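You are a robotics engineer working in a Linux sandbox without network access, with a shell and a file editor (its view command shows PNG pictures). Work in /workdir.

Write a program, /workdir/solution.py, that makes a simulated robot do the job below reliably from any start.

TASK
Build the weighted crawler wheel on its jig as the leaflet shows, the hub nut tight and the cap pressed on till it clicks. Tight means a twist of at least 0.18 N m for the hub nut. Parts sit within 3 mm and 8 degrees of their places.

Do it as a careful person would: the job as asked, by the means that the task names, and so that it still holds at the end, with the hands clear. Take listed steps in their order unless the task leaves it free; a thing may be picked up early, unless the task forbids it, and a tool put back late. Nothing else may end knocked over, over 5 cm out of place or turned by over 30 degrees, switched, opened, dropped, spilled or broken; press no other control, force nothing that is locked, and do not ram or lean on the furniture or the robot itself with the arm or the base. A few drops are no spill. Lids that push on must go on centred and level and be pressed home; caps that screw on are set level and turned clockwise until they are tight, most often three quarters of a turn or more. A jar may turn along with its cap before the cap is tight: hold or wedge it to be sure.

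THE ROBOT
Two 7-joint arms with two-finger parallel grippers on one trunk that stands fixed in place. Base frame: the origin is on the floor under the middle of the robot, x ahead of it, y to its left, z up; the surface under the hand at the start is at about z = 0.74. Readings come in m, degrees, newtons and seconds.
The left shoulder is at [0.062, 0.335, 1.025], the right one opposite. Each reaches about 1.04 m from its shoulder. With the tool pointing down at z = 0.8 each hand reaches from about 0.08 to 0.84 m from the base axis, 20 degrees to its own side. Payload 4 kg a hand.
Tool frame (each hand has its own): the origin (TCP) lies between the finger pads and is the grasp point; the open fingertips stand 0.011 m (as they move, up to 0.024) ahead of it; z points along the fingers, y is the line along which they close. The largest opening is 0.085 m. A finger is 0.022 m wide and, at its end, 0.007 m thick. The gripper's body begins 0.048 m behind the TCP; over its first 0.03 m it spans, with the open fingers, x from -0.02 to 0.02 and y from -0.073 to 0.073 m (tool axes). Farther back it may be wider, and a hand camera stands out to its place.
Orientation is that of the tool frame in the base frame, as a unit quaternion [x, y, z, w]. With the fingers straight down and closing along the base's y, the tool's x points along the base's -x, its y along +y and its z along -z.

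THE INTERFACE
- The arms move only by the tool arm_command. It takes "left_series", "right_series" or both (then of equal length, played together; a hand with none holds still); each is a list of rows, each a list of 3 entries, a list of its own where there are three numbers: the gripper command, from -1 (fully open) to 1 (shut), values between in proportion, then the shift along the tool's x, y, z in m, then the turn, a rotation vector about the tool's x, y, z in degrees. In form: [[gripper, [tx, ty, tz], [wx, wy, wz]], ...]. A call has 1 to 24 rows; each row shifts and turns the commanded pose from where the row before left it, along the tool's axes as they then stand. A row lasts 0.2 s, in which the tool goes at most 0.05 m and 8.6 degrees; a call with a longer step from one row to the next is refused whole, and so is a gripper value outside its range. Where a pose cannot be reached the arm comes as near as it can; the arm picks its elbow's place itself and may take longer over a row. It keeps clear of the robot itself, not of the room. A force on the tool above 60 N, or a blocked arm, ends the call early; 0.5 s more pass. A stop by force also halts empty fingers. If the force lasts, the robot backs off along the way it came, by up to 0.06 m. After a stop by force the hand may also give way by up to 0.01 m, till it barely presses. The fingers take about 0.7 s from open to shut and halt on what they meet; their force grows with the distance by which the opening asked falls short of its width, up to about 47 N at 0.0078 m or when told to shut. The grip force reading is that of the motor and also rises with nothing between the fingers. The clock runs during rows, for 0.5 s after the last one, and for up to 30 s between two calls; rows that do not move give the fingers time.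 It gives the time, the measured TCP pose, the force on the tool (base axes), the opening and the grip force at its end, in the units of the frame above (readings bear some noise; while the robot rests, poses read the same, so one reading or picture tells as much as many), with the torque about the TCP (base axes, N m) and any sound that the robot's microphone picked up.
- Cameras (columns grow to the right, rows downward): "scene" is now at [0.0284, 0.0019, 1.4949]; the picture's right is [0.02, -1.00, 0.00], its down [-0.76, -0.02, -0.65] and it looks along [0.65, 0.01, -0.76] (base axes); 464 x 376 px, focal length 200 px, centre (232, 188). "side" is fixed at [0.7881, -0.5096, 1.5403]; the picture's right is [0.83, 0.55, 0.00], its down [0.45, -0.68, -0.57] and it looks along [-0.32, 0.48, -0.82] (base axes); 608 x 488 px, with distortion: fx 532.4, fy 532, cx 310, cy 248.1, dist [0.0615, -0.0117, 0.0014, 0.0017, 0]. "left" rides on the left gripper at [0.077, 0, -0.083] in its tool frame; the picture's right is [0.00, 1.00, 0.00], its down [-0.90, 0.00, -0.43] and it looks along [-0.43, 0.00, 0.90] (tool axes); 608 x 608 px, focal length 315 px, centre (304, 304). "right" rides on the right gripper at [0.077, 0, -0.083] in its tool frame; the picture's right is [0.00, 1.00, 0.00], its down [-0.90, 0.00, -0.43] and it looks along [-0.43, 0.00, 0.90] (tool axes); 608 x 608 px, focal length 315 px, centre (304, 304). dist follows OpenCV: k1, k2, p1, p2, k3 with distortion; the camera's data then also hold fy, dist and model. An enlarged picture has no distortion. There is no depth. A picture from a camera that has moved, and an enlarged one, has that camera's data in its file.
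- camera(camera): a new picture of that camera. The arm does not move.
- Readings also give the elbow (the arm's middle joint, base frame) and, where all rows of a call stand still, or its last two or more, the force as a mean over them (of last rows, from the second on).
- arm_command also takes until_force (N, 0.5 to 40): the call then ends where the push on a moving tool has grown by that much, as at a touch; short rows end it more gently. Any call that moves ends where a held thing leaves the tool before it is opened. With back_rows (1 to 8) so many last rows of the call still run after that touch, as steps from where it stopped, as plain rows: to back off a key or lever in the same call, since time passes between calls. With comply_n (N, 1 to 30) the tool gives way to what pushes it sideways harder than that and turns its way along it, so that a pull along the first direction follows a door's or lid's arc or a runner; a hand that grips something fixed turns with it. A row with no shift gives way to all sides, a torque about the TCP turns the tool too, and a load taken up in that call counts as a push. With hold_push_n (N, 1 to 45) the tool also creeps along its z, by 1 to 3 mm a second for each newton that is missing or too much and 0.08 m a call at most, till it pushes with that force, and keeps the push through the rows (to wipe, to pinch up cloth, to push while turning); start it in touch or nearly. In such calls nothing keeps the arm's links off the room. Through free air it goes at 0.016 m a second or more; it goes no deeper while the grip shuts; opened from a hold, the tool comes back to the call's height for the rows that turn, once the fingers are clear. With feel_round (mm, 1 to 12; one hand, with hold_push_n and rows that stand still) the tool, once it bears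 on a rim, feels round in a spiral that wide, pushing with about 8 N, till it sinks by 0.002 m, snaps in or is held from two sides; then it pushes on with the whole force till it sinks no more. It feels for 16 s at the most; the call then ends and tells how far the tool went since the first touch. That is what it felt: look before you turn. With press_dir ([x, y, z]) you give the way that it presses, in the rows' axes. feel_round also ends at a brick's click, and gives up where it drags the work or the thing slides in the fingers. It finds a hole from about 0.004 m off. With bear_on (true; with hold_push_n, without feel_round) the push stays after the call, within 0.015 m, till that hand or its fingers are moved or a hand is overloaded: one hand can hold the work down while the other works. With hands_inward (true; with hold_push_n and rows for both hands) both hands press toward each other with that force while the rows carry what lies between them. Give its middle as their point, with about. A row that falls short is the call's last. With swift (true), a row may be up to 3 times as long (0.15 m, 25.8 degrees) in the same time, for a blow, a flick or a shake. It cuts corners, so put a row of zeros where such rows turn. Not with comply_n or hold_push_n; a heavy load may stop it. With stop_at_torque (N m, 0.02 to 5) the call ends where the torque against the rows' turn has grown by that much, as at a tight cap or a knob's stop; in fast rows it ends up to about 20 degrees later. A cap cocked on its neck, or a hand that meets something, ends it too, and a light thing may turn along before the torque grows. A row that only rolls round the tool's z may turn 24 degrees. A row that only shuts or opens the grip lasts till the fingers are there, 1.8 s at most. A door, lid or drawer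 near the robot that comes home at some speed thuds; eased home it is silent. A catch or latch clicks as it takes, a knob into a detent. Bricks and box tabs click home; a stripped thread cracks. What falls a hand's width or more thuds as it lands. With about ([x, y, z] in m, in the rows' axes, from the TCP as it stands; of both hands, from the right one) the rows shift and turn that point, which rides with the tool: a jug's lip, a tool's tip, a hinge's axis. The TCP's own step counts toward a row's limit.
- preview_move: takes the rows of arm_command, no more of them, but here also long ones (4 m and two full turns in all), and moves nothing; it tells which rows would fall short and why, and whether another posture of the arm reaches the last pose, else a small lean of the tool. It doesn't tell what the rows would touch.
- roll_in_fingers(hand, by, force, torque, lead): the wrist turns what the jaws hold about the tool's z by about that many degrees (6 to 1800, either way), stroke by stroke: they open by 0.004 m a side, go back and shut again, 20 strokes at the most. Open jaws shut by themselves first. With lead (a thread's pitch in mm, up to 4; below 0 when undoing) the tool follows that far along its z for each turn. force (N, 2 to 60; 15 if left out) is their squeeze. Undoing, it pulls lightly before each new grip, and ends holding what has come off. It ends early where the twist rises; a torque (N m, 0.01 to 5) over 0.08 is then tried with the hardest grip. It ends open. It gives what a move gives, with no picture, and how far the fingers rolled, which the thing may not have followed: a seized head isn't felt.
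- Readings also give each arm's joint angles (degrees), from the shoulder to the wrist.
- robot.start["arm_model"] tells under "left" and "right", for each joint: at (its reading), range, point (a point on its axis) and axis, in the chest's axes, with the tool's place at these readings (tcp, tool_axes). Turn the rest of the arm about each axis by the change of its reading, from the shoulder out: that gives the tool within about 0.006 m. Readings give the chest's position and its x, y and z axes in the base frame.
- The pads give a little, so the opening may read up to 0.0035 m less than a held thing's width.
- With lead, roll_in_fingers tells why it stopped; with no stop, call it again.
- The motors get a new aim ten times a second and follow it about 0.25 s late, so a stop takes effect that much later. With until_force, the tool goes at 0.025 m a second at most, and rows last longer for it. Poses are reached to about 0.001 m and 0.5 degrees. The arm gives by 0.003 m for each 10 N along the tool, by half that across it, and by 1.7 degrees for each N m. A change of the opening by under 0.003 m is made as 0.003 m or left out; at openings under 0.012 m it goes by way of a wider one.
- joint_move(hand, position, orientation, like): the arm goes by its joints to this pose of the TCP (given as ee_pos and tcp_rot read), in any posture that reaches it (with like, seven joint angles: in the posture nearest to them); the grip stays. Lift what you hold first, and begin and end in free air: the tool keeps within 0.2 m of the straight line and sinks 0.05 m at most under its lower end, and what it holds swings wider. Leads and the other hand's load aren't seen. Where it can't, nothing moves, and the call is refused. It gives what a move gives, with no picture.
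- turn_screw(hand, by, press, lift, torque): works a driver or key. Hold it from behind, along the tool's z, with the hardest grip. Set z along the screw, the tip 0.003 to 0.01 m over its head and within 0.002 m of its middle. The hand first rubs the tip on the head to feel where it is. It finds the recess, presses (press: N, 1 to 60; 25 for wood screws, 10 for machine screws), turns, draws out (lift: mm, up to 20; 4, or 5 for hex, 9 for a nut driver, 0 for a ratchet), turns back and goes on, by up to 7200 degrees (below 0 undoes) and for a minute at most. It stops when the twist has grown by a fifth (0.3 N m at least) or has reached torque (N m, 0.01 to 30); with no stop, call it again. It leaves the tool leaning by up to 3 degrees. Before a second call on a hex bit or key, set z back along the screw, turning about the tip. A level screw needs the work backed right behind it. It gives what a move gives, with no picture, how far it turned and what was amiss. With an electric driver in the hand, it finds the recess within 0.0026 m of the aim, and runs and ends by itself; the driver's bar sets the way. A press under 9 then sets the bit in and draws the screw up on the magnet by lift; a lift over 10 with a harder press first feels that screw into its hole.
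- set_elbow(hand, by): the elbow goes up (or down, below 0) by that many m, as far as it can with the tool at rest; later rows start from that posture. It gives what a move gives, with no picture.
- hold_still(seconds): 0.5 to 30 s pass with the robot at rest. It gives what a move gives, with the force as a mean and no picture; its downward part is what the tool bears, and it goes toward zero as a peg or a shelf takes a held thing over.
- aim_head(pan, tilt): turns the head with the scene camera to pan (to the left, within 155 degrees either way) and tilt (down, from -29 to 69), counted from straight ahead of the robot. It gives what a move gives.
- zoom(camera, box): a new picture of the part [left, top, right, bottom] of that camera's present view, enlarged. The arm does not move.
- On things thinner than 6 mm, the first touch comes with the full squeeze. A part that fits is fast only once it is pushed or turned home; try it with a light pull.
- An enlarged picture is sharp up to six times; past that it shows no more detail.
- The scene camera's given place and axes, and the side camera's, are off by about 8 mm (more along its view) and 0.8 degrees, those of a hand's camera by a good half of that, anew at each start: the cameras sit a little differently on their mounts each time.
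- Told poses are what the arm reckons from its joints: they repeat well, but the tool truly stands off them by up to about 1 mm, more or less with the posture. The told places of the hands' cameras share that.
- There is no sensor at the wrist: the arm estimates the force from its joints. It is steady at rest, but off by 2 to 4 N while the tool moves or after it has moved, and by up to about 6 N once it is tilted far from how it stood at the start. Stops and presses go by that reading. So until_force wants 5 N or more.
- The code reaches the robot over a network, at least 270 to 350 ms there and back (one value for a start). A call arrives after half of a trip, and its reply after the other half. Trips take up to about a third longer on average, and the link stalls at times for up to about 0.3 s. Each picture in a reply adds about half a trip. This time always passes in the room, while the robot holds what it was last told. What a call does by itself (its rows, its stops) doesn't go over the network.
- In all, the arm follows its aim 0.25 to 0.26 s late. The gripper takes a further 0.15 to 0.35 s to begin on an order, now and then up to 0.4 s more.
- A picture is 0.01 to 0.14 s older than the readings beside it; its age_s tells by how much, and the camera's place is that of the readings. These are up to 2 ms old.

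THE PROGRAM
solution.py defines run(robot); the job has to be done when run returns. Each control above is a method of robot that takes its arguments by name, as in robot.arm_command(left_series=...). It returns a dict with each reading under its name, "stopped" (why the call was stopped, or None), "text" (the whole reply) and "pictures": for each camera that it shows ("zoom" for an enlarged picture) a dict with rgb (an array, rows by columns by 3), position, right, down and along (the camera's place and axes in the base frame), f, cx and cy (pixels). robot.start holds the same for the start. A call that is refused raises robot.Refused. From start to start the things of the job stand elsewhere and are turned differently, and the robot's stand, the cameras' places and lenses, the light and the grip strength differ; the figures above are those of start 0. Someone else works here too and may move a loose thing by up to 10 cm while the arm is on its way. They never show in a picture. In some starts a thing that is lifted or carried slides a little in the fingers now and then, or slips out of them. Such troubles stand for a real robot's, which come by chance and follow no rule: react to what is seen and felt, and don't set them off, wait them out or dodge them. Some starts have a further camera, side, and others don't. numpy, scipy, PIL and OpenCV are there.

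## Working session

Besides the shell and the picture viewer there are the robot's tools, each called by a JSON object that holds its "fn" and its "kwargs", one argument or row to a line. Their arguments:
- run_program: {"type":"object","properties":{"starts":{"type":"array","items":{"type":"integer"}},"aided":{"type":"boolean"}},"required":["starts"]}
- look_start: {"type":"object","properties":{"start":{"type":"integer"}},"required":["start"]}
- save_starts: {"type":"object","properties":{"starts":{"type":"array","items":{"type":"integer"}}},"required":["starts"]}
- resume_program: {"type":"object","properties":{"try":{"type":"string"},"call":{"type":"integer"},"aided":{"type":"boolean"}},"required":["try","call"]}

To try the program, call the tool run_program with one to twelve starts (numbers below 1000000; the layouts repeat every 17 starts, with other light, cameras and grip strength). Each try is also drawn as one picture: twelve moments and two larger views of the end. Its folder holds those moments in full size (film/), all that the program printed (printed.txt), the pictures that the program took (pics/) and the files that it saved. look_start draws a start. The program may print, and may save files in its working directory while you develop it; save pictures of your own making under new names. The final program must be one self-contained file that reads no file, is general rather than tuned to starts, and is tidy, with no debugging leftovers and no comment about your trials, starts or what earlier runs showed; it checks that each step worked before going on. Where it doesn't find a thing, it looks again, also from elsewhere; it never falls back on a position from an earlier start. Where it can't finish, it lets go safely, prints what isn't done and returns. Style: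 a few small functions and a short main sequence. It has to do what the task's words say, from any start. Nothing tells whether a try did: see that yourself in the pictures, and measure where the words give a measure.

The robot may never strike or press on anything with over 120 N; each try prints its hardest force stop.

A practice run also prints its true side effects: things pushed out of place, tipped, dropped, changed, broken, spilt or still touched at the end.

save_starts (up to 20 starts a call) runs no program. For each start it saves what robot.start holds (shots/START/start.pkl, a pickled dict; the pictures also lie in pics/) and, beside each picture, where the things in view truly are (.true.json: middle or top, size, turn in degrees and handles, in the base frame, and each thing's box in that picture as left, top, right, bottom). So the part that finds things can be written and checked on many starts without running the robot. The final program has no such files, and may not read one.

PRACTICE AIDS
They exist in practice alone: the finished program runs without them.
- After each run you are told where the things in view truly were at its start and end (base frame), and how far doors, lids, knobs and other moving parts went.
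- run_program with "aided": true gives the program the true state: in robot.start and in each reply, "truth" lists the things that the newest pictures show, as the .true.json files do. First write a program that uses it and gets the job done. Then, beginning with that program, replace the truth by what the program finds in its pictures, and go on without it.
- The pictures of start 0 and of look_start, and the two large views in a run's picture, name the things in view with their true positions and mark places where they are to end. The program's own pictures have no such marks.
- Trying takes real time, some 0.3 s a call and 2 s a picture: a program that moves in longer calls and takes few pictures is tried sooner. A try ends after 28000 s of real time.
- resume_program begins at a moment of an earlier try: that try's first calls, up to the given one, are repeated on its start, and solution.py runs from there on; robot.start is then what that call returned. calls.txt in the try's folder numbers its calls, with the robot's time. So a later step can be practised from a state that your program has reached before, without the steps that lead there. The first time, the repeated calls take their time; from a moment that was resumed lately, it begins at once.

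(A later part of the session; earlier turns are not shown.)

View /tmp/m.png

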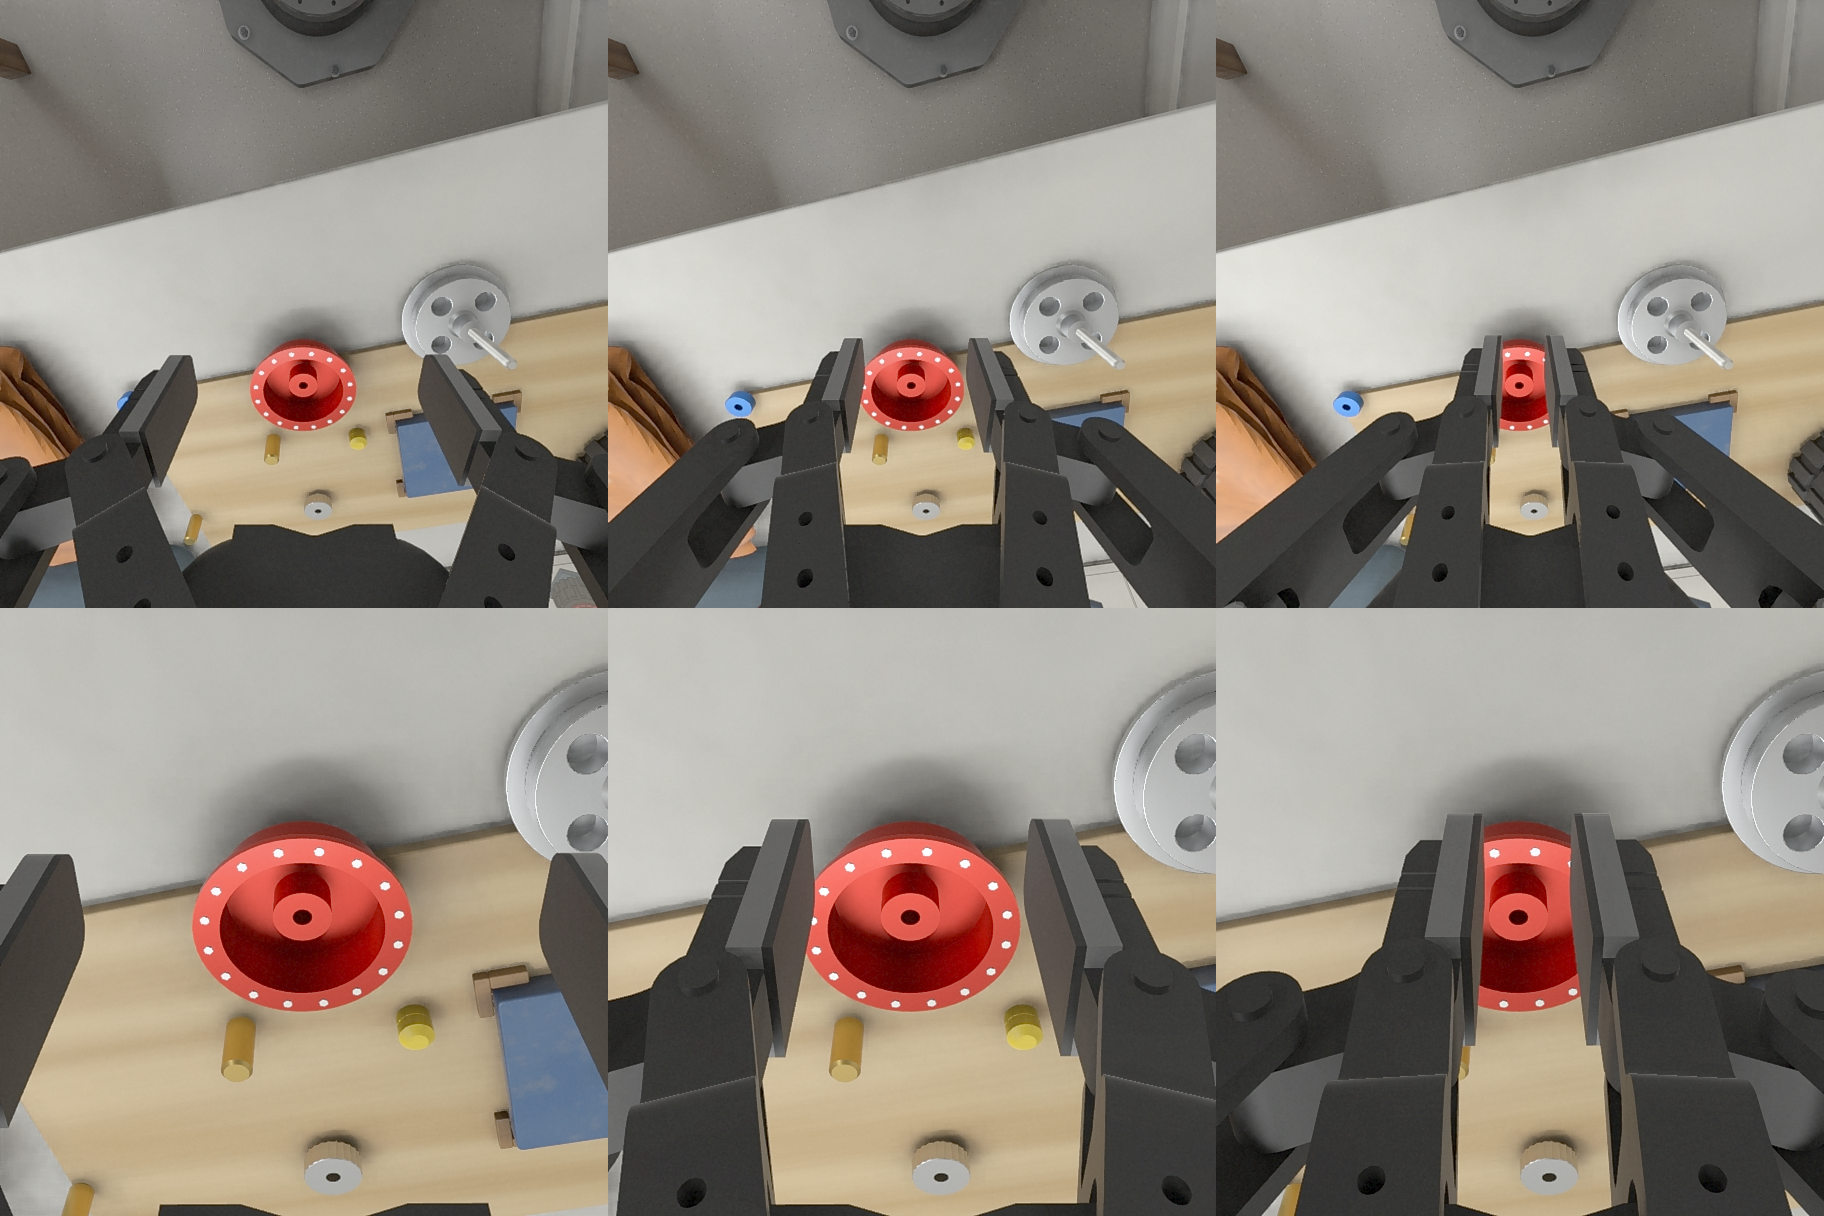

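```bash
cd /workdir; cat > dev/ba.py <<'E'
import pickle,numpy as np,cv2,sys
from scipy.optimize import least_squares
from scipy.spatial.transform import Rotation as Rot
np.set_printoptions(precision=3,suppress=True,linewidth=160)
def bolts(pic):
    im=pic['rgb'].astype(float)
    red=((im[...,0]>1.8*im[...,1]+10)&(im[...,0]>1.8*im[...,2]+10)).astype('uint8')
    n,lab,st,c=cv2.connectedComponentsWithStats(1-red,connectivity=4)
    out=[]
    for i in range(1,n):
        if 20<st[i,4]<500 and im[lab==i][:,1].mean()>70:
            m=cv2.dilate((lab==i).astype('uint8'),np.ones((5,5)))>0
            g=im[...,1][m]; lo,hi=np.percentile(g,15),np.percentile(g,85); w=np.clip((g-lo)/(hi-lo),0,1)
            v,u=np.nonzero(m); out.append([(u*w).sum()/w.sum(),(v*w).sum()/w.sum()])
    return np.array(out)
def pose(e):
    return np.array(e['r'][e['hand']+'_ee_pos']),Rot.from_quat(e['r'][e['hand']+'_tcp_rot']).as_matrix()
def cam(pic):
    A=np.c_[pic['right'],pic['down'],pic['along']]; u,_,v=np.linalg.svd(A)
    return np.array(pic['position']),u@v
def project(pic,x,X,off=0):
    c,A=cam(pic); c=c+A@x[:3]; A=A@Rot.from_rotvec(x[3:6]).as_matrix()
    d=(X-c)@A
    return d[:,:2]/d[:,2:]*pic['f']*(1+(x[6] if len(x)>6 else 0))+[pic['cx']+off,pic['cy']+off],d[:,2]
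if __name__=='__main__':
  L=pickle.load(open(sys.argv[1],'rb'))
  for e in L[:10]:
    p,R=pose(e); c,A=cam(e['pic']); print(R.T@(c-p)*1e3,(R.T@A)[:,2]*1e3,e['pic']['f'],e['pic']['cx'],e['pic']['cy'])
  for hand in('right','left'):
    E=[e for e in L if e['tag']=='cal' and e['hand']==hand]
    B=[bolts(e['pic']) for e in E]; print([len(b) for b in B])
    c0=[np.array(t['centre']) for t in E[0]['truth'] if t['name']=='outer rim'][0]+[0,0,0.011]
    def pts(y):
        a=y[3]+np.arange(16)*np.pi/8
        return y[:3]+np.c_[y[4]*np.cos(a),y[4]*np.sin(a),0*a]
    def res(z,usef,parts=False):
        x=z[:7].copy(); x[6]*=usef; y=z[7:]; out=[]
        for e,b in zip(E,B):
            uv,d=project(e['pic'],x,pts(y),-0.5)
            k=np.linalg.norm(b[:,None]-uv[None],axis=2).argmin(1)
            out.append((b-uv[k])*d[k,None]/e['pic']['f']*1e3)
        return out if parts else np.concatenate(out).ravel()
    for usef in(0,1):
        z=np.r_[np.zeros(7),c0,0,0.0318]
        z=least_squares(res,z,args=(usef,),loss='soft_l1',f_scale=0.3,x_scale=1e-3).x
        print(hand,'t mm',z[:3]*1e3,'rot deg',np.degrees(z[3:6]),'f',z[6],'obj',z[7:10]*1e3,np.degrees(z[10]),z[11]*1e3)
        for r in res(z,usef,True): print('   ',np.median(r,0),r.std(0))
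E
python3 dev/ba.py runs/004_start0/log.pkl
```

```text
[ 76.666   0.269 -82.749] [-432.824    3.911  901.47 ] 968.3 304.0 331.6
[ 76.434   0.466 -83.152] [-429.498   -1.52   903.067] 1295.4 304.0 484.8
[ 75.341  -0.474 -83.282] [-430.227   -1.685  902.719] 968.3 304.0 331.6
[ 76.115  -0.147 -83.5  ] [-429.73    -0.561  902.957] 968.3 304.0 331.6
[ 76.749  -0.162 -82.234] [-429.607    2.162  903.013] 968.3 304.0 331.6
[ 76.833   0.141 -83.533] [-428.332    0.654  903.621] 968.3 307.1 331.6
[ 76.814   0.962 -82.696] [-429.615   -1.678  903.01 ] 1009.1 304.0 352.0
[ 77.3     0.715 -82.992] [-432.286    2.307  901.734] 1009.1 304.0 352.0
[ 76.172   0.831 -83.276] [-426.825   -0.804  904.334] 1009.1 304.0 352.0
[ 76.842   0.084 -82.895] [-434.291   -2.426  900.77 ] 1009.1 304.0 352.0
[16, 16, 16, 16, 16, 16, 16, 16, 16, 16]
right t mm [-2.498  2.554 -0.68 ] rot deg [0.077 0.401 0.14 ] f -0.011005500789895237 obj [ 510.586 -150.918  768.659] 0.30230052967923904 31.91712266256322
    [-0.138  0.097] [0.018 0.021]
    [-0.047  0.009] [0.016 0.014]
    [-0.082  0.064] [0.022 0.021]
    [ 0.1   -0.055] [0.026 0.024]
    [-0.082 -0.199] [0.042 0.044]
    [0.025 0.06 ] [0.016 0.007]
    [ 0.245 -0.027] [0.021 0.02 ]
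    [ 0.029 -0.066] [0.023 0.026]
    [ 0.183 -0.038] [0.032 0.009]
    [-0.204  0.136] [0.014 0.013]
right t mm [-2.496  2.454 -0.288] rot deg [0.046 0.402 0.14 ] f -0.0027702318470973256 obj [ 510.586 -150.918  768.664] 0.30271758966496903 31.942564574056956
    [-0.137  0.097] [0.016 0.021]
    [-0.047  0.002] [0.022 0.02 ]
    [-0.077  0.064] [0.024 0.019]
    [ 0.099 -0.056] [0.022 0.025]
    [-0.08  -0.202] [0.044 0.043]
    [0.023 0.059] [0.016 0.007]
    [ 0.244 -0.024] [0.021 0.023]
    [ 0.029 -0.059] [0.024 0.023]
    [ 0.176 -0.039] [0.031 0.004]
    [-0.205  0.137] [0.015 0.014]
[16, 16, 16, 16, 16, 16, 16, 16, 16, 16]
left t mm [ 0.7    2.997 -5.242] rot deg [-0.07  -0.065  1.246] f 0.029919580250711647 obj [ 510.12  -150.02   768.287] -0.7127471575699481 31.657021919644134
    [0.092 0.004] [0.032 0.021]
    [-0.028  0.037] [0.079 0.059]
    [-0.022  0.018] [0.021 0.034]
    [0.063 0.02 ] [0.028 0.025]
    [ 0.262 -0.121] [0.036 0.025]
    [-0.06  -0.001] [0.031 0.069]
    [0.073 0.158] [0.026 0.04 ]
    [-0.003 -0.071] [0.057 0.035]
    [-0.234 -0.107] [0.077 0.108]
    [-0.141  0.09 ] [0.015 0.015]
left t mm [ 0.701  3.121 -5.845] rot deg [-0.032 -0.066  1.25 ] f 0.0038415102805720407 obj [ 510.122 -150.019  768.272] -0.7156347800935882 31.632672869166463
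    [0.096 0.   ] [0.034 0.023]
    [-0.026  0.045] [0.067 0.049]
    [-0.024  0.019] [0.021 0.036]
    [0.065 0.021] [0.032 0.025]
    [ 0.265 -0.118] [0.039 0.027]
    [-0.064  0.003] [0.029 0.07 ]
    [0.078 0.161] [0.031 0.041]
    [ 0.001 -0.075] [0.056 0.033]
    [-0.24  -0.104] [0.079 0.111]
    [-0.143  0.09 ] [0.015 0.011]
```

```bash
cd /workdir; python3 - <<'E'
import pickle,numpy as np,sys
sys.path.insert(0,'dev')
from ba import *
from PIL import Image
ims=[]
for s in range(17):
    d=pickle.load(open(f'shots/{s}/start.pkl','rb'))
    o=f'{s:2d} '
    for h in('left','right'):
        p=np.array(d[h+'_ee_pos']);R=Rot.from_quat(d[h+'_tcp_rot']).as_matrix(); pic=d['pictures'][h]; c,A=cam(pic)
        o+=f"{R.T@(c-p)*1e3} {np.degrees(np.arcsin((R.T@A)[0,2])):.2f} {pic['f']} {pic['rgb'].shape[:2]} "
    print(o,d['pictures']['scene']['f'],d['pictures']['scene']['position'],d['left_joint angles'][6],d['right_joint angles'][6])
    ims.append(d['pictures']['right']['rgb'][100:500:,0:608])
ims=[cv2.resize(i,(456,300),interpolation=cv2.INTER_AREA) for i in ims[1:]]
Image.fromarray(np.vstack([np.hstack(ims[k*4:k*4+4]) for k in range(4)])).save('/tmp/m.png')
E
```

```text
 0 [ 76.8   0.7 -83.2] -25.49 315.3 (608, 608) [ 76.534   0.2   -83.053] -25.43 315.3 (608, 608)  199.6 [0.028 0.002 1.495] 141.0 137.3
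 1 [ 77.266   0.8   -82.946] -25.47 315.3 (608, 608) [ 76.8   0.4 -83. ] -25.33 315.3 (608, 608)  182.8 [0.017 0.023 1.485] 153.8 143.3
 2 [ 75.834   0.152 -83.152] -25.42 315.3 (608, 608) [ 76.4    -0.033 -83.4  ] -25.48 315.3 (608, 608)  203.2 [0.029 0.014 1.498] 137.7 144.3
 3 [ 76.835  -0.612 -82.953] -25.47 315.3 (608, 608) [ 78.2  -0.4 -82.5] -25.46 315.3 (608, 608)  190.3 [0.029 0.006 1.496] 126.1 140.8
 4 [ 76.4   0.3 -83.1] -25.43 315.3 (608, 608) [ 76.5   0.  -83.2] -25.51 315.3 (608, 608)  226.2 [0.022 0.022 1.49 ] 150.5 144.3
 5 [ 76.134   0.2   -83.052] -25.43 315.3 (608, 608) [ 76.2    -0.257 -83.1  ] -25.49 315.3 (608, 608)  190.7 [0.024 0.012 1.49 ] -151.6 139.4
 6 [ 77.5   0.5 -83.3] -25.62 315.3 (608, 608) [ 77.    0.7 -83.3] -25.62 315.3 (608, 608)  204.2 [0.02  0.002 1.484] 146.3 141.4
 7 [ 76.601   0.413 -83.099] -25.39 315.3 (608, 608) [ 76.6     0.267 -83.3  ] -25.47 315.3 (608, 608)  185.5 [0.025 0.012 1.492] 146.6 142.9
 8 [ 77.4  -0.8 -83.2] -25.45 315.3 (608, 608) [ 77.3  -0.3 -83.2] -25.49 315.3 (608, 608)  179.0 [ 0.023 -0.013  1.49 ] 137.6 141.1
 9 [ 76.667  -0.6   -83.247] -25.58 315.3 (608, 608) [ 77.133  -0.443 -82.955] -25.56 315.3 (608, 608)  231.0 [ 0.025 -0.011  1.492] 160.5 145.5
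10 [ 76.6  -0.4 -83. ] -25.51 315.3 (608, 608) [ 76.699  -0.453 -83.   ] -25.48 315.3 (608, 608)  177.7 [0.026 0.013 1.493] 144.1 141.3
11 [ 76.401   0.347 -82.8  ] -25.51 315.3 (608, 608) [ 76.434   0.1   -83.053] -25.53 315.3 (608, 608)  178.0 [ 0.025 -0.01   1.49 ] 141.2 144.0
12 [ 77.134   0.534 -83.056] -25.51 315.3 (608, 608) [ 76.5   0.4 -83.2] -25.48 315.3 (608, 608)  212.0 [0.019 0.023 1.487] 126.4 141.7
13 [ 76.334   0.247 -83.353] -25.41 315.3 (608, 608) [ 76.634  -0.266 -82.953] -25.49 315.3 (608, 608)  215.1 [0.027 0.036 1.505] 150.4 134.6
14 [ 77.6   0.  -82.9] -25.52 315.3 (608, 608) [ 77.134   0.6   -83.054] -25.45 315.3 (608, 608)  236.5 [0.019 0.007 1.484] -145.0 -137.5
15 [ 76.902   0.78  -83.002] -25.40 315.3 (608, 608) [ 76.535   0.347 -83.153] -25.39 315.3 (608, 608)  193.4 [0.026 0.004 1.492] 145.2 148.1
16 [ 77.7   0.  -82.8] -25.43 315.3 (608, 608) [ 79.6   0.6 -81.9] -25.39 315.3 (608, 608)  213.4 [0.026 0.008 1.492] -147.3 142.8
```

View /tmp/m.png

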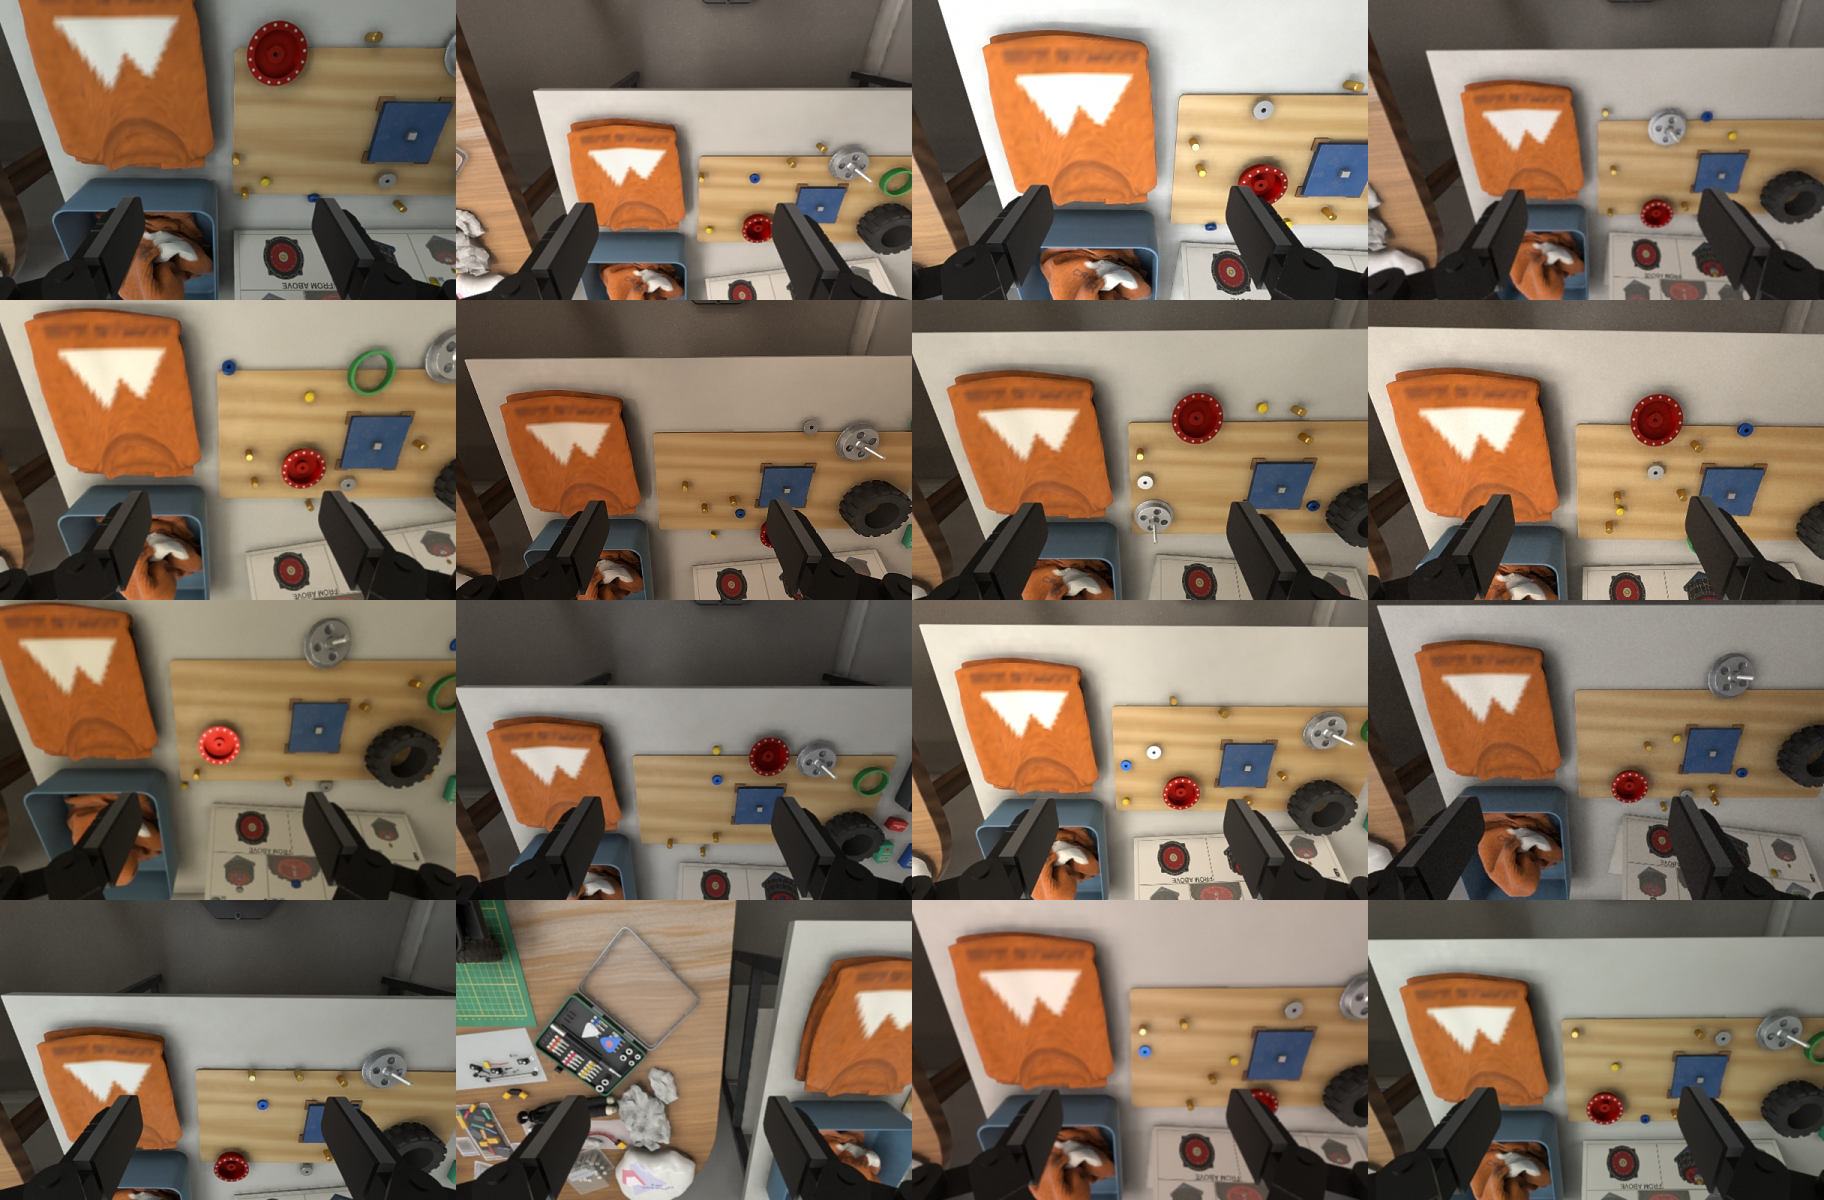

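```bash
cd /workdir; python3 - <<'E'
import pickle,numpy as np,sys
sys.path.insert(0,'dev')
from ba import *
L=pickle.load(open('runs/004_start0/log.pkl','rb'))
for e in L:
    if e['tag']=='gripz': continue
    p,R=pose(e); c,A=cam(e['pic']); print(e['hand'],e['tag'],R.T@(c-p)*1e3,(R.T@A)[:,2]*1e3,(R.T@A)[0,0]*1e3, p*1e3,c*1e3)
E
```

```text
right cal [ 76.666   0.269 -82.749] [-432.824    3.911  901.47 ] 0.49933030977733484 [ 509.9 -150.8  857.4] [ 433.4 -150.2  940.3]
right cal [ 76.434   0.466 -83.152] [-429.498   -1.52   903.067] 0.020971389041725005 [ 510.3 -150.9  928. ] [ 433.7 -150.6 1011. ]
right cal [ 75.341  -0.474 -83.282] [-430.227   -1.685  902.719] -1.8299191858053765 [ 509.3 -150.8  857.2] [ 456.9 -204.6  940.7]
right cal [ 76.115  -0.147 -83.5  ] [-429.73    -0.561  902.957] 0.9905017898907487 [ 509.8 -151.3  857.4] [ 492.4 -225.4  940.9]
right cal [ 76.749  -0.162 -82.234] [-429.607    2.162  903.013] 2.68889211812677 [ 510.4 -150.8  857.8] [469.8 -85.5 939.9]
right cal [ 76.833   0.141 -83.533] [-428.332    0.654  903.621] 2.542131955874111 [ 510.4 -150.9  857.7] [528.3 -75.7 940.8]
right cal [ 76.814   0.962 -82.696] [-429.615   -1.678  903.01 ] -1.946046175353969 [ 502.  -184.6  861.6] [ 420.6 -194.2  939.2]
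right cal [ 77.3     0.715 -82.992] [-432.286    2.307  901.734] 2.3708790053834274 [ 517.8 -118.1  861.8] [449.6 -71.8 939.7]
right cal [ 76.172   0.831 -83.276] [-426.825   -0.804  904.334] 0.04503016080521107 [ 469.1 -141.2  858.6] [ 367.7 -117.1  901.9]
right cal [ 76.842   0.084 -82.895] [-434.291   -2.426  900.77 ] 0.35536710683750306 [ 543.2 -157.9  861.4] [ 501.2 -148.3  965.9]
right grip [ 76.58    0.114 -83.2  ] [-429.756    0.574  902.945] 0.2650309696839837 [ 442.  -133.8  849.8] [ 367.4 -116.5  933. ]
right grip [ 76.677   0.091 -83.2  ] [-429.651    0.632  902.995] 0.3738410293978746 [ 442.  -133.8  849.8] [ 367.3 -116.5  933. ]
right grip [ 76.677   0.091 -83.2  ] [-429.656    0.563  902.993] 0.26017998879673937 [ 442.  -133.8  849.8] [ 367.3 -116.5  933. ]
right grip [ 76.677   0.091 -83.2  ] [-429.651    0.632  902.995] 0.3738410293978746 [ 442.  -133.8  849.8] [ 367.3 -116.5  933. ]
right grip [ 76.677   0.091 -83.2  ] [-429.66     0.584  902.99 ] 0.35290436957935073 [ 442.  -133.8  849.8] [ 367.3 -116.5  933. ]
left cal [ 77.    0.6 -83.1] [-430.496    1.083  902.592] 0.8172874330233982 [ 510.5 -149.8  858.7] [ 433.5 -149.2  941.8]
left cal [ 76.7     0.467 -83.299] [-430.496   -0.413  902.592] 0.6964734159552087 [ 510.1 -150.9  927.1] [ 433.4 -150.6 1010.4]
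left cal [ 76.239   0.686 -83.115] [-430.034   -1.681  902.811] -1.5300881451219963 [ 509.8 -150.5  857.3] [ 455.7 -204.4  940.3]
left cal [ 76.96    0.436 -84.418] [-430.241   -1.55   902.713] -2.13337066498013 [ 509.8 -150.   856. ] [ 509.8 -227.2  940.2]
left cal [ 77.505   0.73  -82.961] [-429.698    0.963  902.972] 2.138047992434434 [ 509.8 -150.7  857.1] [455.5 -95.3 940. ]
left cal [ 77.574   0.36  -82.973] [-430.585    2.068  902.548] 1.4489664284710206 [ 509.8 -150.7  856.6] [483.4 -77.9 939.7]
left cal [ 76.815   0.627 -83.303] [-430.707    0.834  902.492] 1.0422966168691274 [ 515.2 -166.7  858.2] [ 442.3 -160.1  944.7]
left cal [ 76.996   0.096 -83.12 ] [-431.056    1.337  902.324] 0.6708711073000647 [ 535.7 -100.9  848.2] [479.3 -41.  926.1]
left cal [ 76.702   0.126 -83.313] [-428.883    1.304  903.359] 0.011645191642350075 [ 484.2 -121.6  852.8] [389.1 -84.2 901.6]
left cal [ 76.969   0.6   -82.726] [-431.273    0.166  902.222] -0.2940773599774235 [ 542.2 -140.   852.2] [ 495.  -109.4  950.2]
left grip [ 76.921   0.572 -83.417] [-429.714    0.692  902.965] 1.141265278771266 [ 443.3 -112.1  829.4] [365.6 -75.8 903.7]
left grip [ 76.921   0.572 -83.417] [-429.722    0.58   902.961] 1.078238570039422 [ 443.3 -112.1  829.4] [365.6 -75.8 903.7]
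left grip [ 76.825   0.602 -83.411] [-429.714    0.692  902.965] 1.141265278771266 [ 443.2 -112.1  829.4] [365.6 -75.8 903.7]
left grip [ 76.921   0.572 -83.417] [-429.722    0.58   902.961] 1.078238570039422 [ 443.3 -112.1  829.4] [365.6 -75.8 903.7]
left grip [ 76.825   0.602 -83.411] [-429.722    0.603  902.961] 1.1259681749715402 [ 443.2 -112.1  829.4] [365.6 -75.8 903.7]
```

```bash
cd /workdir; cat > dev/motion0.py <<'E'
import numpy as np, cv2, pickle
from scipy.spatial.transform import Rotation as Rot
np.set_printoptions(precision=2,suppress=True,linewidth=160)
DOWN = np.diag([-1., 1, -1]); UP=np.array([0,0,1.])
def rot(v): return Rot.from_rotvec(np.asarray(v,float),degrees=True).as_matrix()
def rotvec(R): return Rot.from_matrix(R).as_rotvec(degrees=True)
def Rz(d): return rot([0,0,d])
def Ry(d): return rot([0,d,0])
def Rx(d): return rot([d,0,0])
norm=np.linalg.norm
def swing(a,b):
    c=np.cross(a,b); s=norm(c)
    return c/max(s,1e-12)*np.degrees(np.arctan2(s,a@b))
MOUNT_P=np.array([0.077,0,-0.083]); MOUNT_R=Ry(-25.47)@Rz(90)
LOG=[]
class Hand:
    def __init__(s,robot,name):
        s.robot,s.name=robot,name; s.side=1 if name=='left' else -1
        s.shoulder=np.array([0.06,0.333*s.side,1.025]); s.g=-1; s.r=robot.start; s.sync()
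    def read(s):
        return np.array(s.r[s.name+'_ee_pos']),Rot.from_quat(s.r[s.name+'_tcp_rot']).as_matrix()
    def sync(s): s.p,s.R=s.read()
    def split(s,p,R,roll=180):
        lean=swing(-UP,R[:,2]); T=rot(-lean)@R@DOWN
        d=p-0.3095*R[:,2]-s.shoulder; az=np.degrees(np.arctan2(d[1],d[0]))
        yaw=np.degrees(np.arctan2(T[1,0],T[0,0]))
        return lean,yaw+360*np.round((az+roll-yaw)/360)
    def call(s,rows,**kw):
        s.r=s.robot.arm_command(**{s.name+'_series':rows},**kw); return s.r
    def go(s,p,R=None,g=None,step=0.045,rest=0,quiet=False,**kw):
        p=np.array(p,float); R=s.R if R is None else R
        if g is not None: s.g=g
        l0,y0=s.split(s.p,s.R,180-s.side*s.r[s.name+'_joint angles'][6]); l1,y1=s.split(p,R)
        if norm(rotvec(s.R.T@R))<20 and abs(y1-y0)>180 and norm(p-s.p)<0.1: y1+=360*np.round((y0-y1)/360)
        n=int(max(norm(p-s.p)/step,(norm(l1-l0)**2+(abs(y1-y0)*1.0+0.5*norm(l1-l0))**2)**0.5/8))+1
        rows=[]; pc,Rc=s.p,s.R
        for t in np.arange(1,n+1)/n:
            pn=s.p+t*(p-s.p); Rn=rot(l0+t*(l1-l0))@Rz(y0+t*(y1-y0))@DOWN
            rows.append([s.g,(Rc.T@(pn-pc)).tolist(),rotvec(Rc.T@Rn).tolist()]); pc,Rc=pn,Rn
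        rows+=[[s.g,[0,0,0],[0,0,0]]]*rest
        for i in range(0,len(rows),24):
            s.call(rows[i:i+24],**kw)
            if s.r['stopped']: break
        pm,Rm=s.read(); ok=not s.r['stopped'] and norm(pm-p)<0.004 and norm(rotvec(R.T@Rm))<2
        if ok: s.p,s.R=p,R
        else: s.sync()
        if not ok or not quiet: print(s.name,'go',p*1e3,'err',(pm-p)*1e3,rotvec(Rm@R.T),'F',s.r[s.name+'_wrist_force'],'M',s.r[s.name+'_moment'],'w',s.r[s.name+'_opening'],s.r['stopped'] or '',s.r['t'], '' if ok else s.r[s.name+'_joint angles'])
        return ok
    def grip(s,w,rest=0):
        s.g=1 if w<=0 else float(np.clip(1-2*w/0.085,-1,1))
        s.call([[s.g,[0,0,0],[0,0,0]]]*(1+rest)); print('grip',w,s.r[s.name+'_opening'],s.r[s.name+'_finger_force'],s.r['stopped'] or '',s.r['t'])
    def shot(s,tag,X=None,rad=0.05):
        if X is None: r=s.robot.camera(camera=s.name); pic=r['pictures'][s.name]
        else:
            d=(s.R@MOUNT_R).T@(X-s.p-s.R@MOUNT_P); u,v=304+315*d[:2]/d[2]
            h=int(np.clip(rad*315/d[2],51,304)); u=int(np.clip(u,h,608-h)); v=int(np.clip(v,h,608-h))
            r=s.robot.zoom(camera=s.name,box=[u-h,v-h,u+h,v+h]); pic=r['pictures']['zoom']
        A=np.c_[pic['right'],pic['down'],pic['along']]; u,_,v=np.linalg.svd(A); R=u@v@MOUNT_R.T; p=np.array(pic['position'])-R@MOUNT_P
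        s.seen=(p,R)
        LOG.append(dict(tag=tag,hand=s.name,pic=pic,p=p,R=R,X=X,r={k:v for k,v in s.r.items() if k!='pictures'},truth=r.get('truth')))
        return pic
    def aim(s,X,dist,view):
        """camera at dist from X, tool orientation view, X a little above the picture's centre"""
        A=view@MOUNT_R; ray=A@np.array([0,-0.28,1]); ray/=norm(ray)
        return X-dist*ray-view@MOUNT_P
def dump(): pickle.dump(LOG,open('log.pkl','wb'))
E
cat dev/motion0.py > solution.py; cat >> solution.py <<'E'
def run(robot):
    L,A=Hand(robot,'left'),Hand(robot,'right')
    T={}
    for t in robot.start['truth']: T.setdefault(t['name'],np.array(t['centre']))
    L.go([0.3,0.3,1.05],Rz(50)@DOWN); print(L.r['left_joint angles'],L.r['left_elbow'])
    X=T['outer rim']
    for p,R in (([0.5,-0.15,0.86],Rz(-30)@DOWN),([0.5,-0.15,0.84],Rz(-30)@DOWN),([0.501,-0.15,0.84],Rz(-30)@DOWN),([0.501,-0.15,0.84],Rz(-90)@DOWN)):
        A.go(p,R)
        for k in range(3):
            A.shot('settle',X,0.06); print('   ',(A.seen[0]-p)*1e3,rotvec(A.seen[1]@R.T))
    T['lying']=np.array([0.743,0.02,0.746])
    for nm,rad in (('outer rim',0.048),('inner rim',0.052),('hub cap',0.02),('brass weight',0.02),('hub nut',0.02),('hub washer',0.02),('wheel jig',0.07),('green lock ring',0.04),('crawler tyre',0.07),('lying',0.02)):
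        X=T[nm]; az=np.degrees(np.arctan2(X[1]+0.333,X[0]-0.06))
        far=norm(X[:2]-[0.06,-0.333])>0.66
        for yaw,lean,dist in ((-40,-12 if far else 0,0.2),(-40,-45,0.21),(-100,-30,0.2)):
            if far and yaw==-100: yaw=-60
            R=Rz(az+yaw)@Ry(lean)@DOWN
            p=A.aim(X,dist,R)
            if p[2]<0.855: p=A.aim(X,dist+0.04,R)
            A.go(p,R,rest=1); print(A.r['right_joint angles'])
            A.shot(nm,X,rad)
            if nm=='wheel jig': A.shot('peg',X,0.02)
    dump()
E
```

```text
(no output)
```

{"fn": "run_program", "kwargs": {
  "starts": [0],
  "aided": true
}}

```text
start 0: the program ran to its end; ended at 116 s after 80 calls; force stops 0; side effects: none; picture: runs/005_start0/film.png
truly, at the start (base frame, m): inner rim middle [0.485, -0.041, 0.778], turned 40.0 degrees; brass weight middle [0.57, -0.19, 0.757], turned 12.0 degrees; brass weight middle [0.743, 0.02, 0.746], turned 90.0 degrees; brass weight middle [0.656, -0.291, 0.757], turned 112.0 degrees; brass weight middle [0.699, -0.253, 0.757], turned -102.0 degrees; green lock ring middle [0.521, 0.146, 0.753], turned -52.0 degrees; crawler tyre middle [0.665, 0.11, 0.768], turned -90.0 degrees; outer rim middle [0.51, -0.151, 0.757], turned -180.0 degrees; hub washer middle [0.507, -0.284, 0.749], turned -23.0 degrees; hub nut middle [0.657, -0.171, 0.751], turned 147.0 degrees; hub cap middle [0.581, -0.122, 0.752], turned -97.0 degrees; folded club t-shirt middle [0.551, -0.428, 0.771], turned -89.0 degrees; folded club t-shirt middle [0.549, -0.436, 0.75], turned -91.0 degrees; wheel jig middle [0.615, -0.045, 0.755], turned -90.0 degrees; wheel kit board middle [0.615, -0.045, 0.745], turned -90.0 degrees; caddy middle [0.532, 0.317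, 0.757], turned -90.0 degrees
truly, at the end (base frame, m): inner rim middle [0.485, -0.041, 0.778], turned 40.0 degrees; brass weight middle [0.57, -0.19, 0.757], turned 12.0 degrees; brass weight middle [0.743, 0.02, 0.746], turned 90.0 degrees; brass weight middle [0.656, -0.291, 0.757], turned 112.0 degrees; brass weight middle [0.699, -0.253, 0.757], turned -102.0 degrees; green lock ring middle [0.521, 0.146, 0.753], turned -52.0 degrees; crawler tyre middle [0.665, 0.11, 0.768], turned -90.0 degrees; outer rim middle [0.51, -0.151, 0.757], turned -180.0 degrees; hub washer middle [0.507, -0.284, 0.749], turned -23.0 degrees; hub nut middle [0.657, -0.171, 0.751], turned 147.0 degrees; hub cap middle [0.581, -0.122, 0.752], turned -97.0 degrees; wheel jig middle [0.615, -0.045, 0.755], turned -90.0 degrees; wheel kit board middle [0.615, -0.045, 0.745], turned -90.0 degrees; wheel leaflet middle [0.912, -0.086, 0.873], turned -89.0 degrees; thermometer middle [0.749, 0.26, 0.749], turned -84.0 degrees; transponder middle [0.665, 0.26, 0.748], turned -102.0 degrees
[-2.6, -0.2, -1.2] M [-0.03, -0.4, 0.31] w 0.0853  72.7 
[85.6, 45.6, 63.7, 135.6, 36.3, 3.2, 72.9]
right go [ 508.3  -264.13  869.21] err [ 1.7   1.03 -2.61] [0.16 0.21 0.16] F [-1.4, -1.4, -0.7] M [0.12, -0.13, 0.05] w 0.0853  76.5 
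[48.4, 45.2, 38.6, 91.7, 1.8, 61.3, 69.1]
right go [656.83 -54.33 869.07] err [ 1.77  0.73 -2.87] [ 0.13  0.1  -0.28] F [-1.0, -0.1, -0.4] M [0.19, -0.11, 0.06] w 0.0853  80.6 
[25.6, 57.4, 2.8, 46.5, -2.6, 76.2, 143.7]
right go [557.88 -32.26 871.73] err [ 1.22  0.66 -1.93] [-0.05  0.29 -0.14] F [-0.5, -2.0, 0.5] M [0.31, 0.03, 0.07] w 0.0853  84.0 
[80.4, 47.8, 47.5, 106.4, 23.4, 15.4, 94.8]
right go [609.04 -26.   875.21] err [ 1.66  0.8  -3.11] [-0.13  0.2   0.03] F [-0.6, -0.7, -0.6] M [-0.02, 0.03, 0.16] w 0.0853  88.3 
[52.9, 64.9, 37.0, 42.7, -4.1, 86.6, 75.5]
right go [539.11 147.93 873.48] err [ 1.79  0.97 -2.48] [-0.17 -0.2  -0.01] F [-0.6, -1.2, -1.1] M [0.07, -0.1, 0.15] w 0.0853  92.8 
[54.1, 52.7, 13.3, 57.6, -2.9, 61.2, 140.4]
right go [462.81 139.78 869.73] err [ 1.69  1.12 -2.73] [-0.1   0.13 -0.18] F [-1.2, -2.3, -0.2] M [0.43, -0.04, 0.05] w 0.0853  95.7 
[93.5, 49.6, 43.1, 98.9, 24.1, 18.8, 95.6]
right go [501.67 150.78 873.21] err [ 1.03  1.42 -3.21] [ 0.04 -0.01  0.  ] F [-0.4, -0.8, -1.2] M [0.16, -0.24, 0.13] w 0.0853  98.2 
[74.1, 52.0, 27.9, 70.3, 8.6, 51.6, 103.3]
right go [683.17 108.8  888.48] err [ 2.03  0.9  -3.08] [ 0.06  0.17 -0.01] F [0.7, -0.2, -1.6] M [-0.04, 0.0, 0.03] w 0.0853  101.2 
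[38.6, 74.5, 9.6, 5.9, -1.6, 90.7, 139.2]
right go [606.61 113.87 884.73] err [ 1.79  1.13 -2.43] [-0.05  0.19  0.04] F [-0.8, -1.9, -1.1] M [0.26, -0.4, 0.35] w 0.0853  104.1 
[74.1, 53.9, 38.1, 79.9, 16.5, 28.7, 107.1]
right go [646.78 118.03 888.21] err [ 2.02  1.17 -3.51] [ 0.23  0.23 -0.06] F [-1.5, -3.1, -0.3] M [0.46, -0.13, 0.43] w 0.0853  106.6 [56.7, 63.3, 27.5, 40.6, 3.6, 67.9, 109.2]
[56.7, 63.3, 27.5, 40.6, 3.6, 67.9, 109.2]
right go [760.77  16.01 866.48] err [-11.47   8.69   3.02] [-0.88 -2.14 -1.03] F [0.6, -2.0, -0.8] M [0.39, 0.15, 0.12] w 0.0853  109.7 [31.6, 77.5, 16.9, 2.2, -6.5, 90.4, 136.4]
[31.6, 77.5, 16.9, 2.2, -6.5, 90.4, 136.4]
right go [685.9   32.83 862.73] err [-0.8   0.27 -0.13] [ 0.17 -0.1  -0.06] F [-0.4, -1.3, -0.5] M [0.24, -0.05, 0.03] w 0.0853  112.8 
[64.9, 57.9, 40.1, 76.7, 10.9, 28.0, 110.2]
right go [726.24  30.75 866.21] err [-0.04 -0.25 -0.01] [-0.01  0.39 -0.1 ] F [-1.0, 0.2, 0.2] M [0.03, -0.11, 0.19] w 0.0853  115.4 
[47.2, 68.3, 32.1, 33.3, -1.9, 70.8, 110.7]
```

```bash
cd /workdir; head -40 runs/005_start0/printed.txt | cut -c1-220; python3 - <<'E'
import pickle,numpy as np,cv2
from PIL import Image
L=[e for e in pickle.load(open('runs/005_start0/log.pkl','rb')) if e['tag']!='settle']
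def sheet(tags,out,k=(0,1,2)):
    rows=[np.hstack([e['pic']['rgb'][::-1,::-1] for e in L if e['tag']==t]) for t in tags]
    Image.fromarray(np.vstack(rows)).save(out)
sheet(['outer rim','inner rim','peg'],'/tmp/m.png')
rows=[np.hstack([e['pic']['rgb'][::-1,::-1][104:504,104:504] for e in L if e['tag']==t]) for t in ['hub cap','brass weight','hub nut','hub washer','lying']]
Image.fromarray(np.hstack([np.vstack(np.split(r,3,axis=1)) for r in rows])).save('/tmp/m2.png')
E
```

```text
left go [ 300.  300. 1050.] err [-0.6  0.4  0.1] [-0.31 -0.15  0.31] F [0.6, -0.3, 0.4] M [0.04, 0.15, 0.03] w 0.0853  2.2 
[-2.1, -8.5, -7.1, 113.4, -1.4, 74.9, 125.2] [-0.003, 0.333, 1.441]
right go [ 500. -150.  860.] err [0.3 0.1 0.1] [-0.08  0.14 -0.13] F [1.1, -2.1, -1.3] M [0.24, 0.14, -0.11] w 0.0853  4.3 
    [ 0.75  0.27 -0.2 ] [-0.03  0.1   0.02]
    [0.8  0.13 0.02] [-0.    0.07  0.03]
    [0.81 0.14 0.02] [0.   0.07 0.03]
right go [ 500. -150.  840.] err [-0.2  0.2 -0.5] [ 0.03  0.11 -0.02] F [-0.7, -1.3, -1.3] M [0.27, -0.04, 0.07] w 0.0853  6.7 
    [ 0.66  0.17 -0.19] [-0.03  0.09  0.01]
    [ 0.56  0.2  -0.2 ] [-0.01  0.09  0.02]
    [ 0.57  0.2  -0.09] [-0.02  0.09  0.02]
right go [ 501. -150.  840.] err [ 0.  -0.2 -0.3] [ 0.03  0.11 -0.02] F [-2.6, -2.7, 1.1] M [0.45, -0.28, 0.04] w 0.0853  9.1 
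    [ 0.14  0.49 -0.11] [-0.02  0.1   0.01]
    [ 0.15  0.49 -0.1 ] [-0.02  0.1   0.01]
    [ 0.16  0.49 -0.1 ] [-0.02  0.09  0.02]
right go [ 501. -150.  840.] err [ 0.6 -0.7 -0.3] [ 0.08  0.24 -0.4 ] F [0.2, -0.6, -0.1] M [0.2, 0.05, 0.09] w 0.0853  12.9 
    [ 0.75 -0.14 -0.35] [ 0.11  0.25 -0.14]
    [ 0.72 -0.13 -0.46] [ 0.12  0.25 -0.08]
    [ 0.84 -0.13 -0.46] [ 0.12  0.25 -0.07]
right go [ 550.77 -164.23  871.07] err [ 0.23 -0.47 -0.07] [0.15 0.21 0.15] F [-1.9, -3.2, 1.4] M [0.38, -0.17, -0.08] w 0.0853  17.3 
[-12.8, 53.4, -61.2, 84.8, 48.0, 70.6, 107.3]
right go [ 454.34 -132.94  873.73] err [ 0.26  0.34 -0.43] [-0.12  0.15 -0.01] F [-0.3, -1.3, -0.3] M [0.09, -0.05, 0.16] w 0.0853  20.4 
[31.3, 35.3, -31.8, 127.9, 89.2, 60.4, 28.9]
right go [ 505.85 -131.52  877.21] err [ 0.15  0.22 -0.41] [0.24 0.31 0.  ] F [0.0, -1.9, -2.3] M [0.09, -0.31, 0.07] w 0.0853  24.3 
[24.2, 47.0, -28.6, 82.1, 44.7, 80.4, 36.2]
right go [527.66 -45.11 892.07] err [ 0.24  0.41 -0.17] [ 0.11 -0.12 -0.22] F [-1.4, -1.9, -0.2] M [0.41, -0.26, 0.13] w 0.0853  28.1 
[4.1, 52.3, -56.5, 76.7, 43.6, 73.4, 112.3]
right go [426.75 -35.38 894.73] err [ 1.25  0.08 -0.13] [ 0.01  0.14 -0.2 ] F [-1.8, -0.1, -1.4] M [0.08, -0.27, -0.14] w 0.0853  31.1 
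[46.4, 31.8, -24.4, 122.5, 84.7, 54.7, 38.2]
right go [476.75 -22.88 898.21] err [ 0.25 -0.12 -0.61] [ 0.14 -0.01 -0.04] F [-1.0, -2.8, -0.3] M [0.29, -0.13, 0.19] w 0.0853  35.0 
[40.4, 47.1, -21.5, 74.4, 40.5, 82.4, 43.2]
right go [ 621.78 -135.21  866.07] err [ 0.72 -0.29 -0.37] [ 0.04  0.23 -0.11] F [0.2, -2.0, -0.1] M [0.44, 0.05, 0.2] w 0.0853  38.2 
[0.2, 54.8, -42.5, 66.1, 35.3, 71.6, 121.2]
right go [ 525.33 -103.96  868.73] err [ 0.97  0.86 -0.33] [-0.04  0.13 -0.25] F [-0.3, -0.3, -2.2] M [0.02, -0.31, -0.09] w 0.0853  41.3 
[50.6, 35.8, 2.8, 116.5, 81.9, 39.2, 41.3]
right go [ 576.84 -102.53  872.21] err [ 0.66  0.33 -1.21] [ 0.13  0.35 -0.12] F [-1.8, -1.3, -0.5] M [0.2, -0.33, 0.4] w 0.0853  45.1 
[36.3, 52.9, -3.2, 63.5, 29.4, 79.9, 54.0]
right go [ 609.05 -207.66  871.07] err [ 0.65  0.16 -1.37] [-0.11  0.02  0.1 ] F [-0.3, -2.5, -0.2] M [0.4, 0.03, 0.28] w 0.0853  48.6 
[-2.6, 46.9, -29.2, 74.8, 23.5, 64.2, 126.7]
right go [ 516.68 -165.88  873.73] err [ 0.92  0.68 -1.43] [-0.    0.11 -0.05] F [-0.6, -1.4, -0.5] M [0.25, -0.13, 0.2] w 0.0853  51.8 
[68.1, 36.3, 32.9, 122.6, 73.4, 23.2, 43.6]
```

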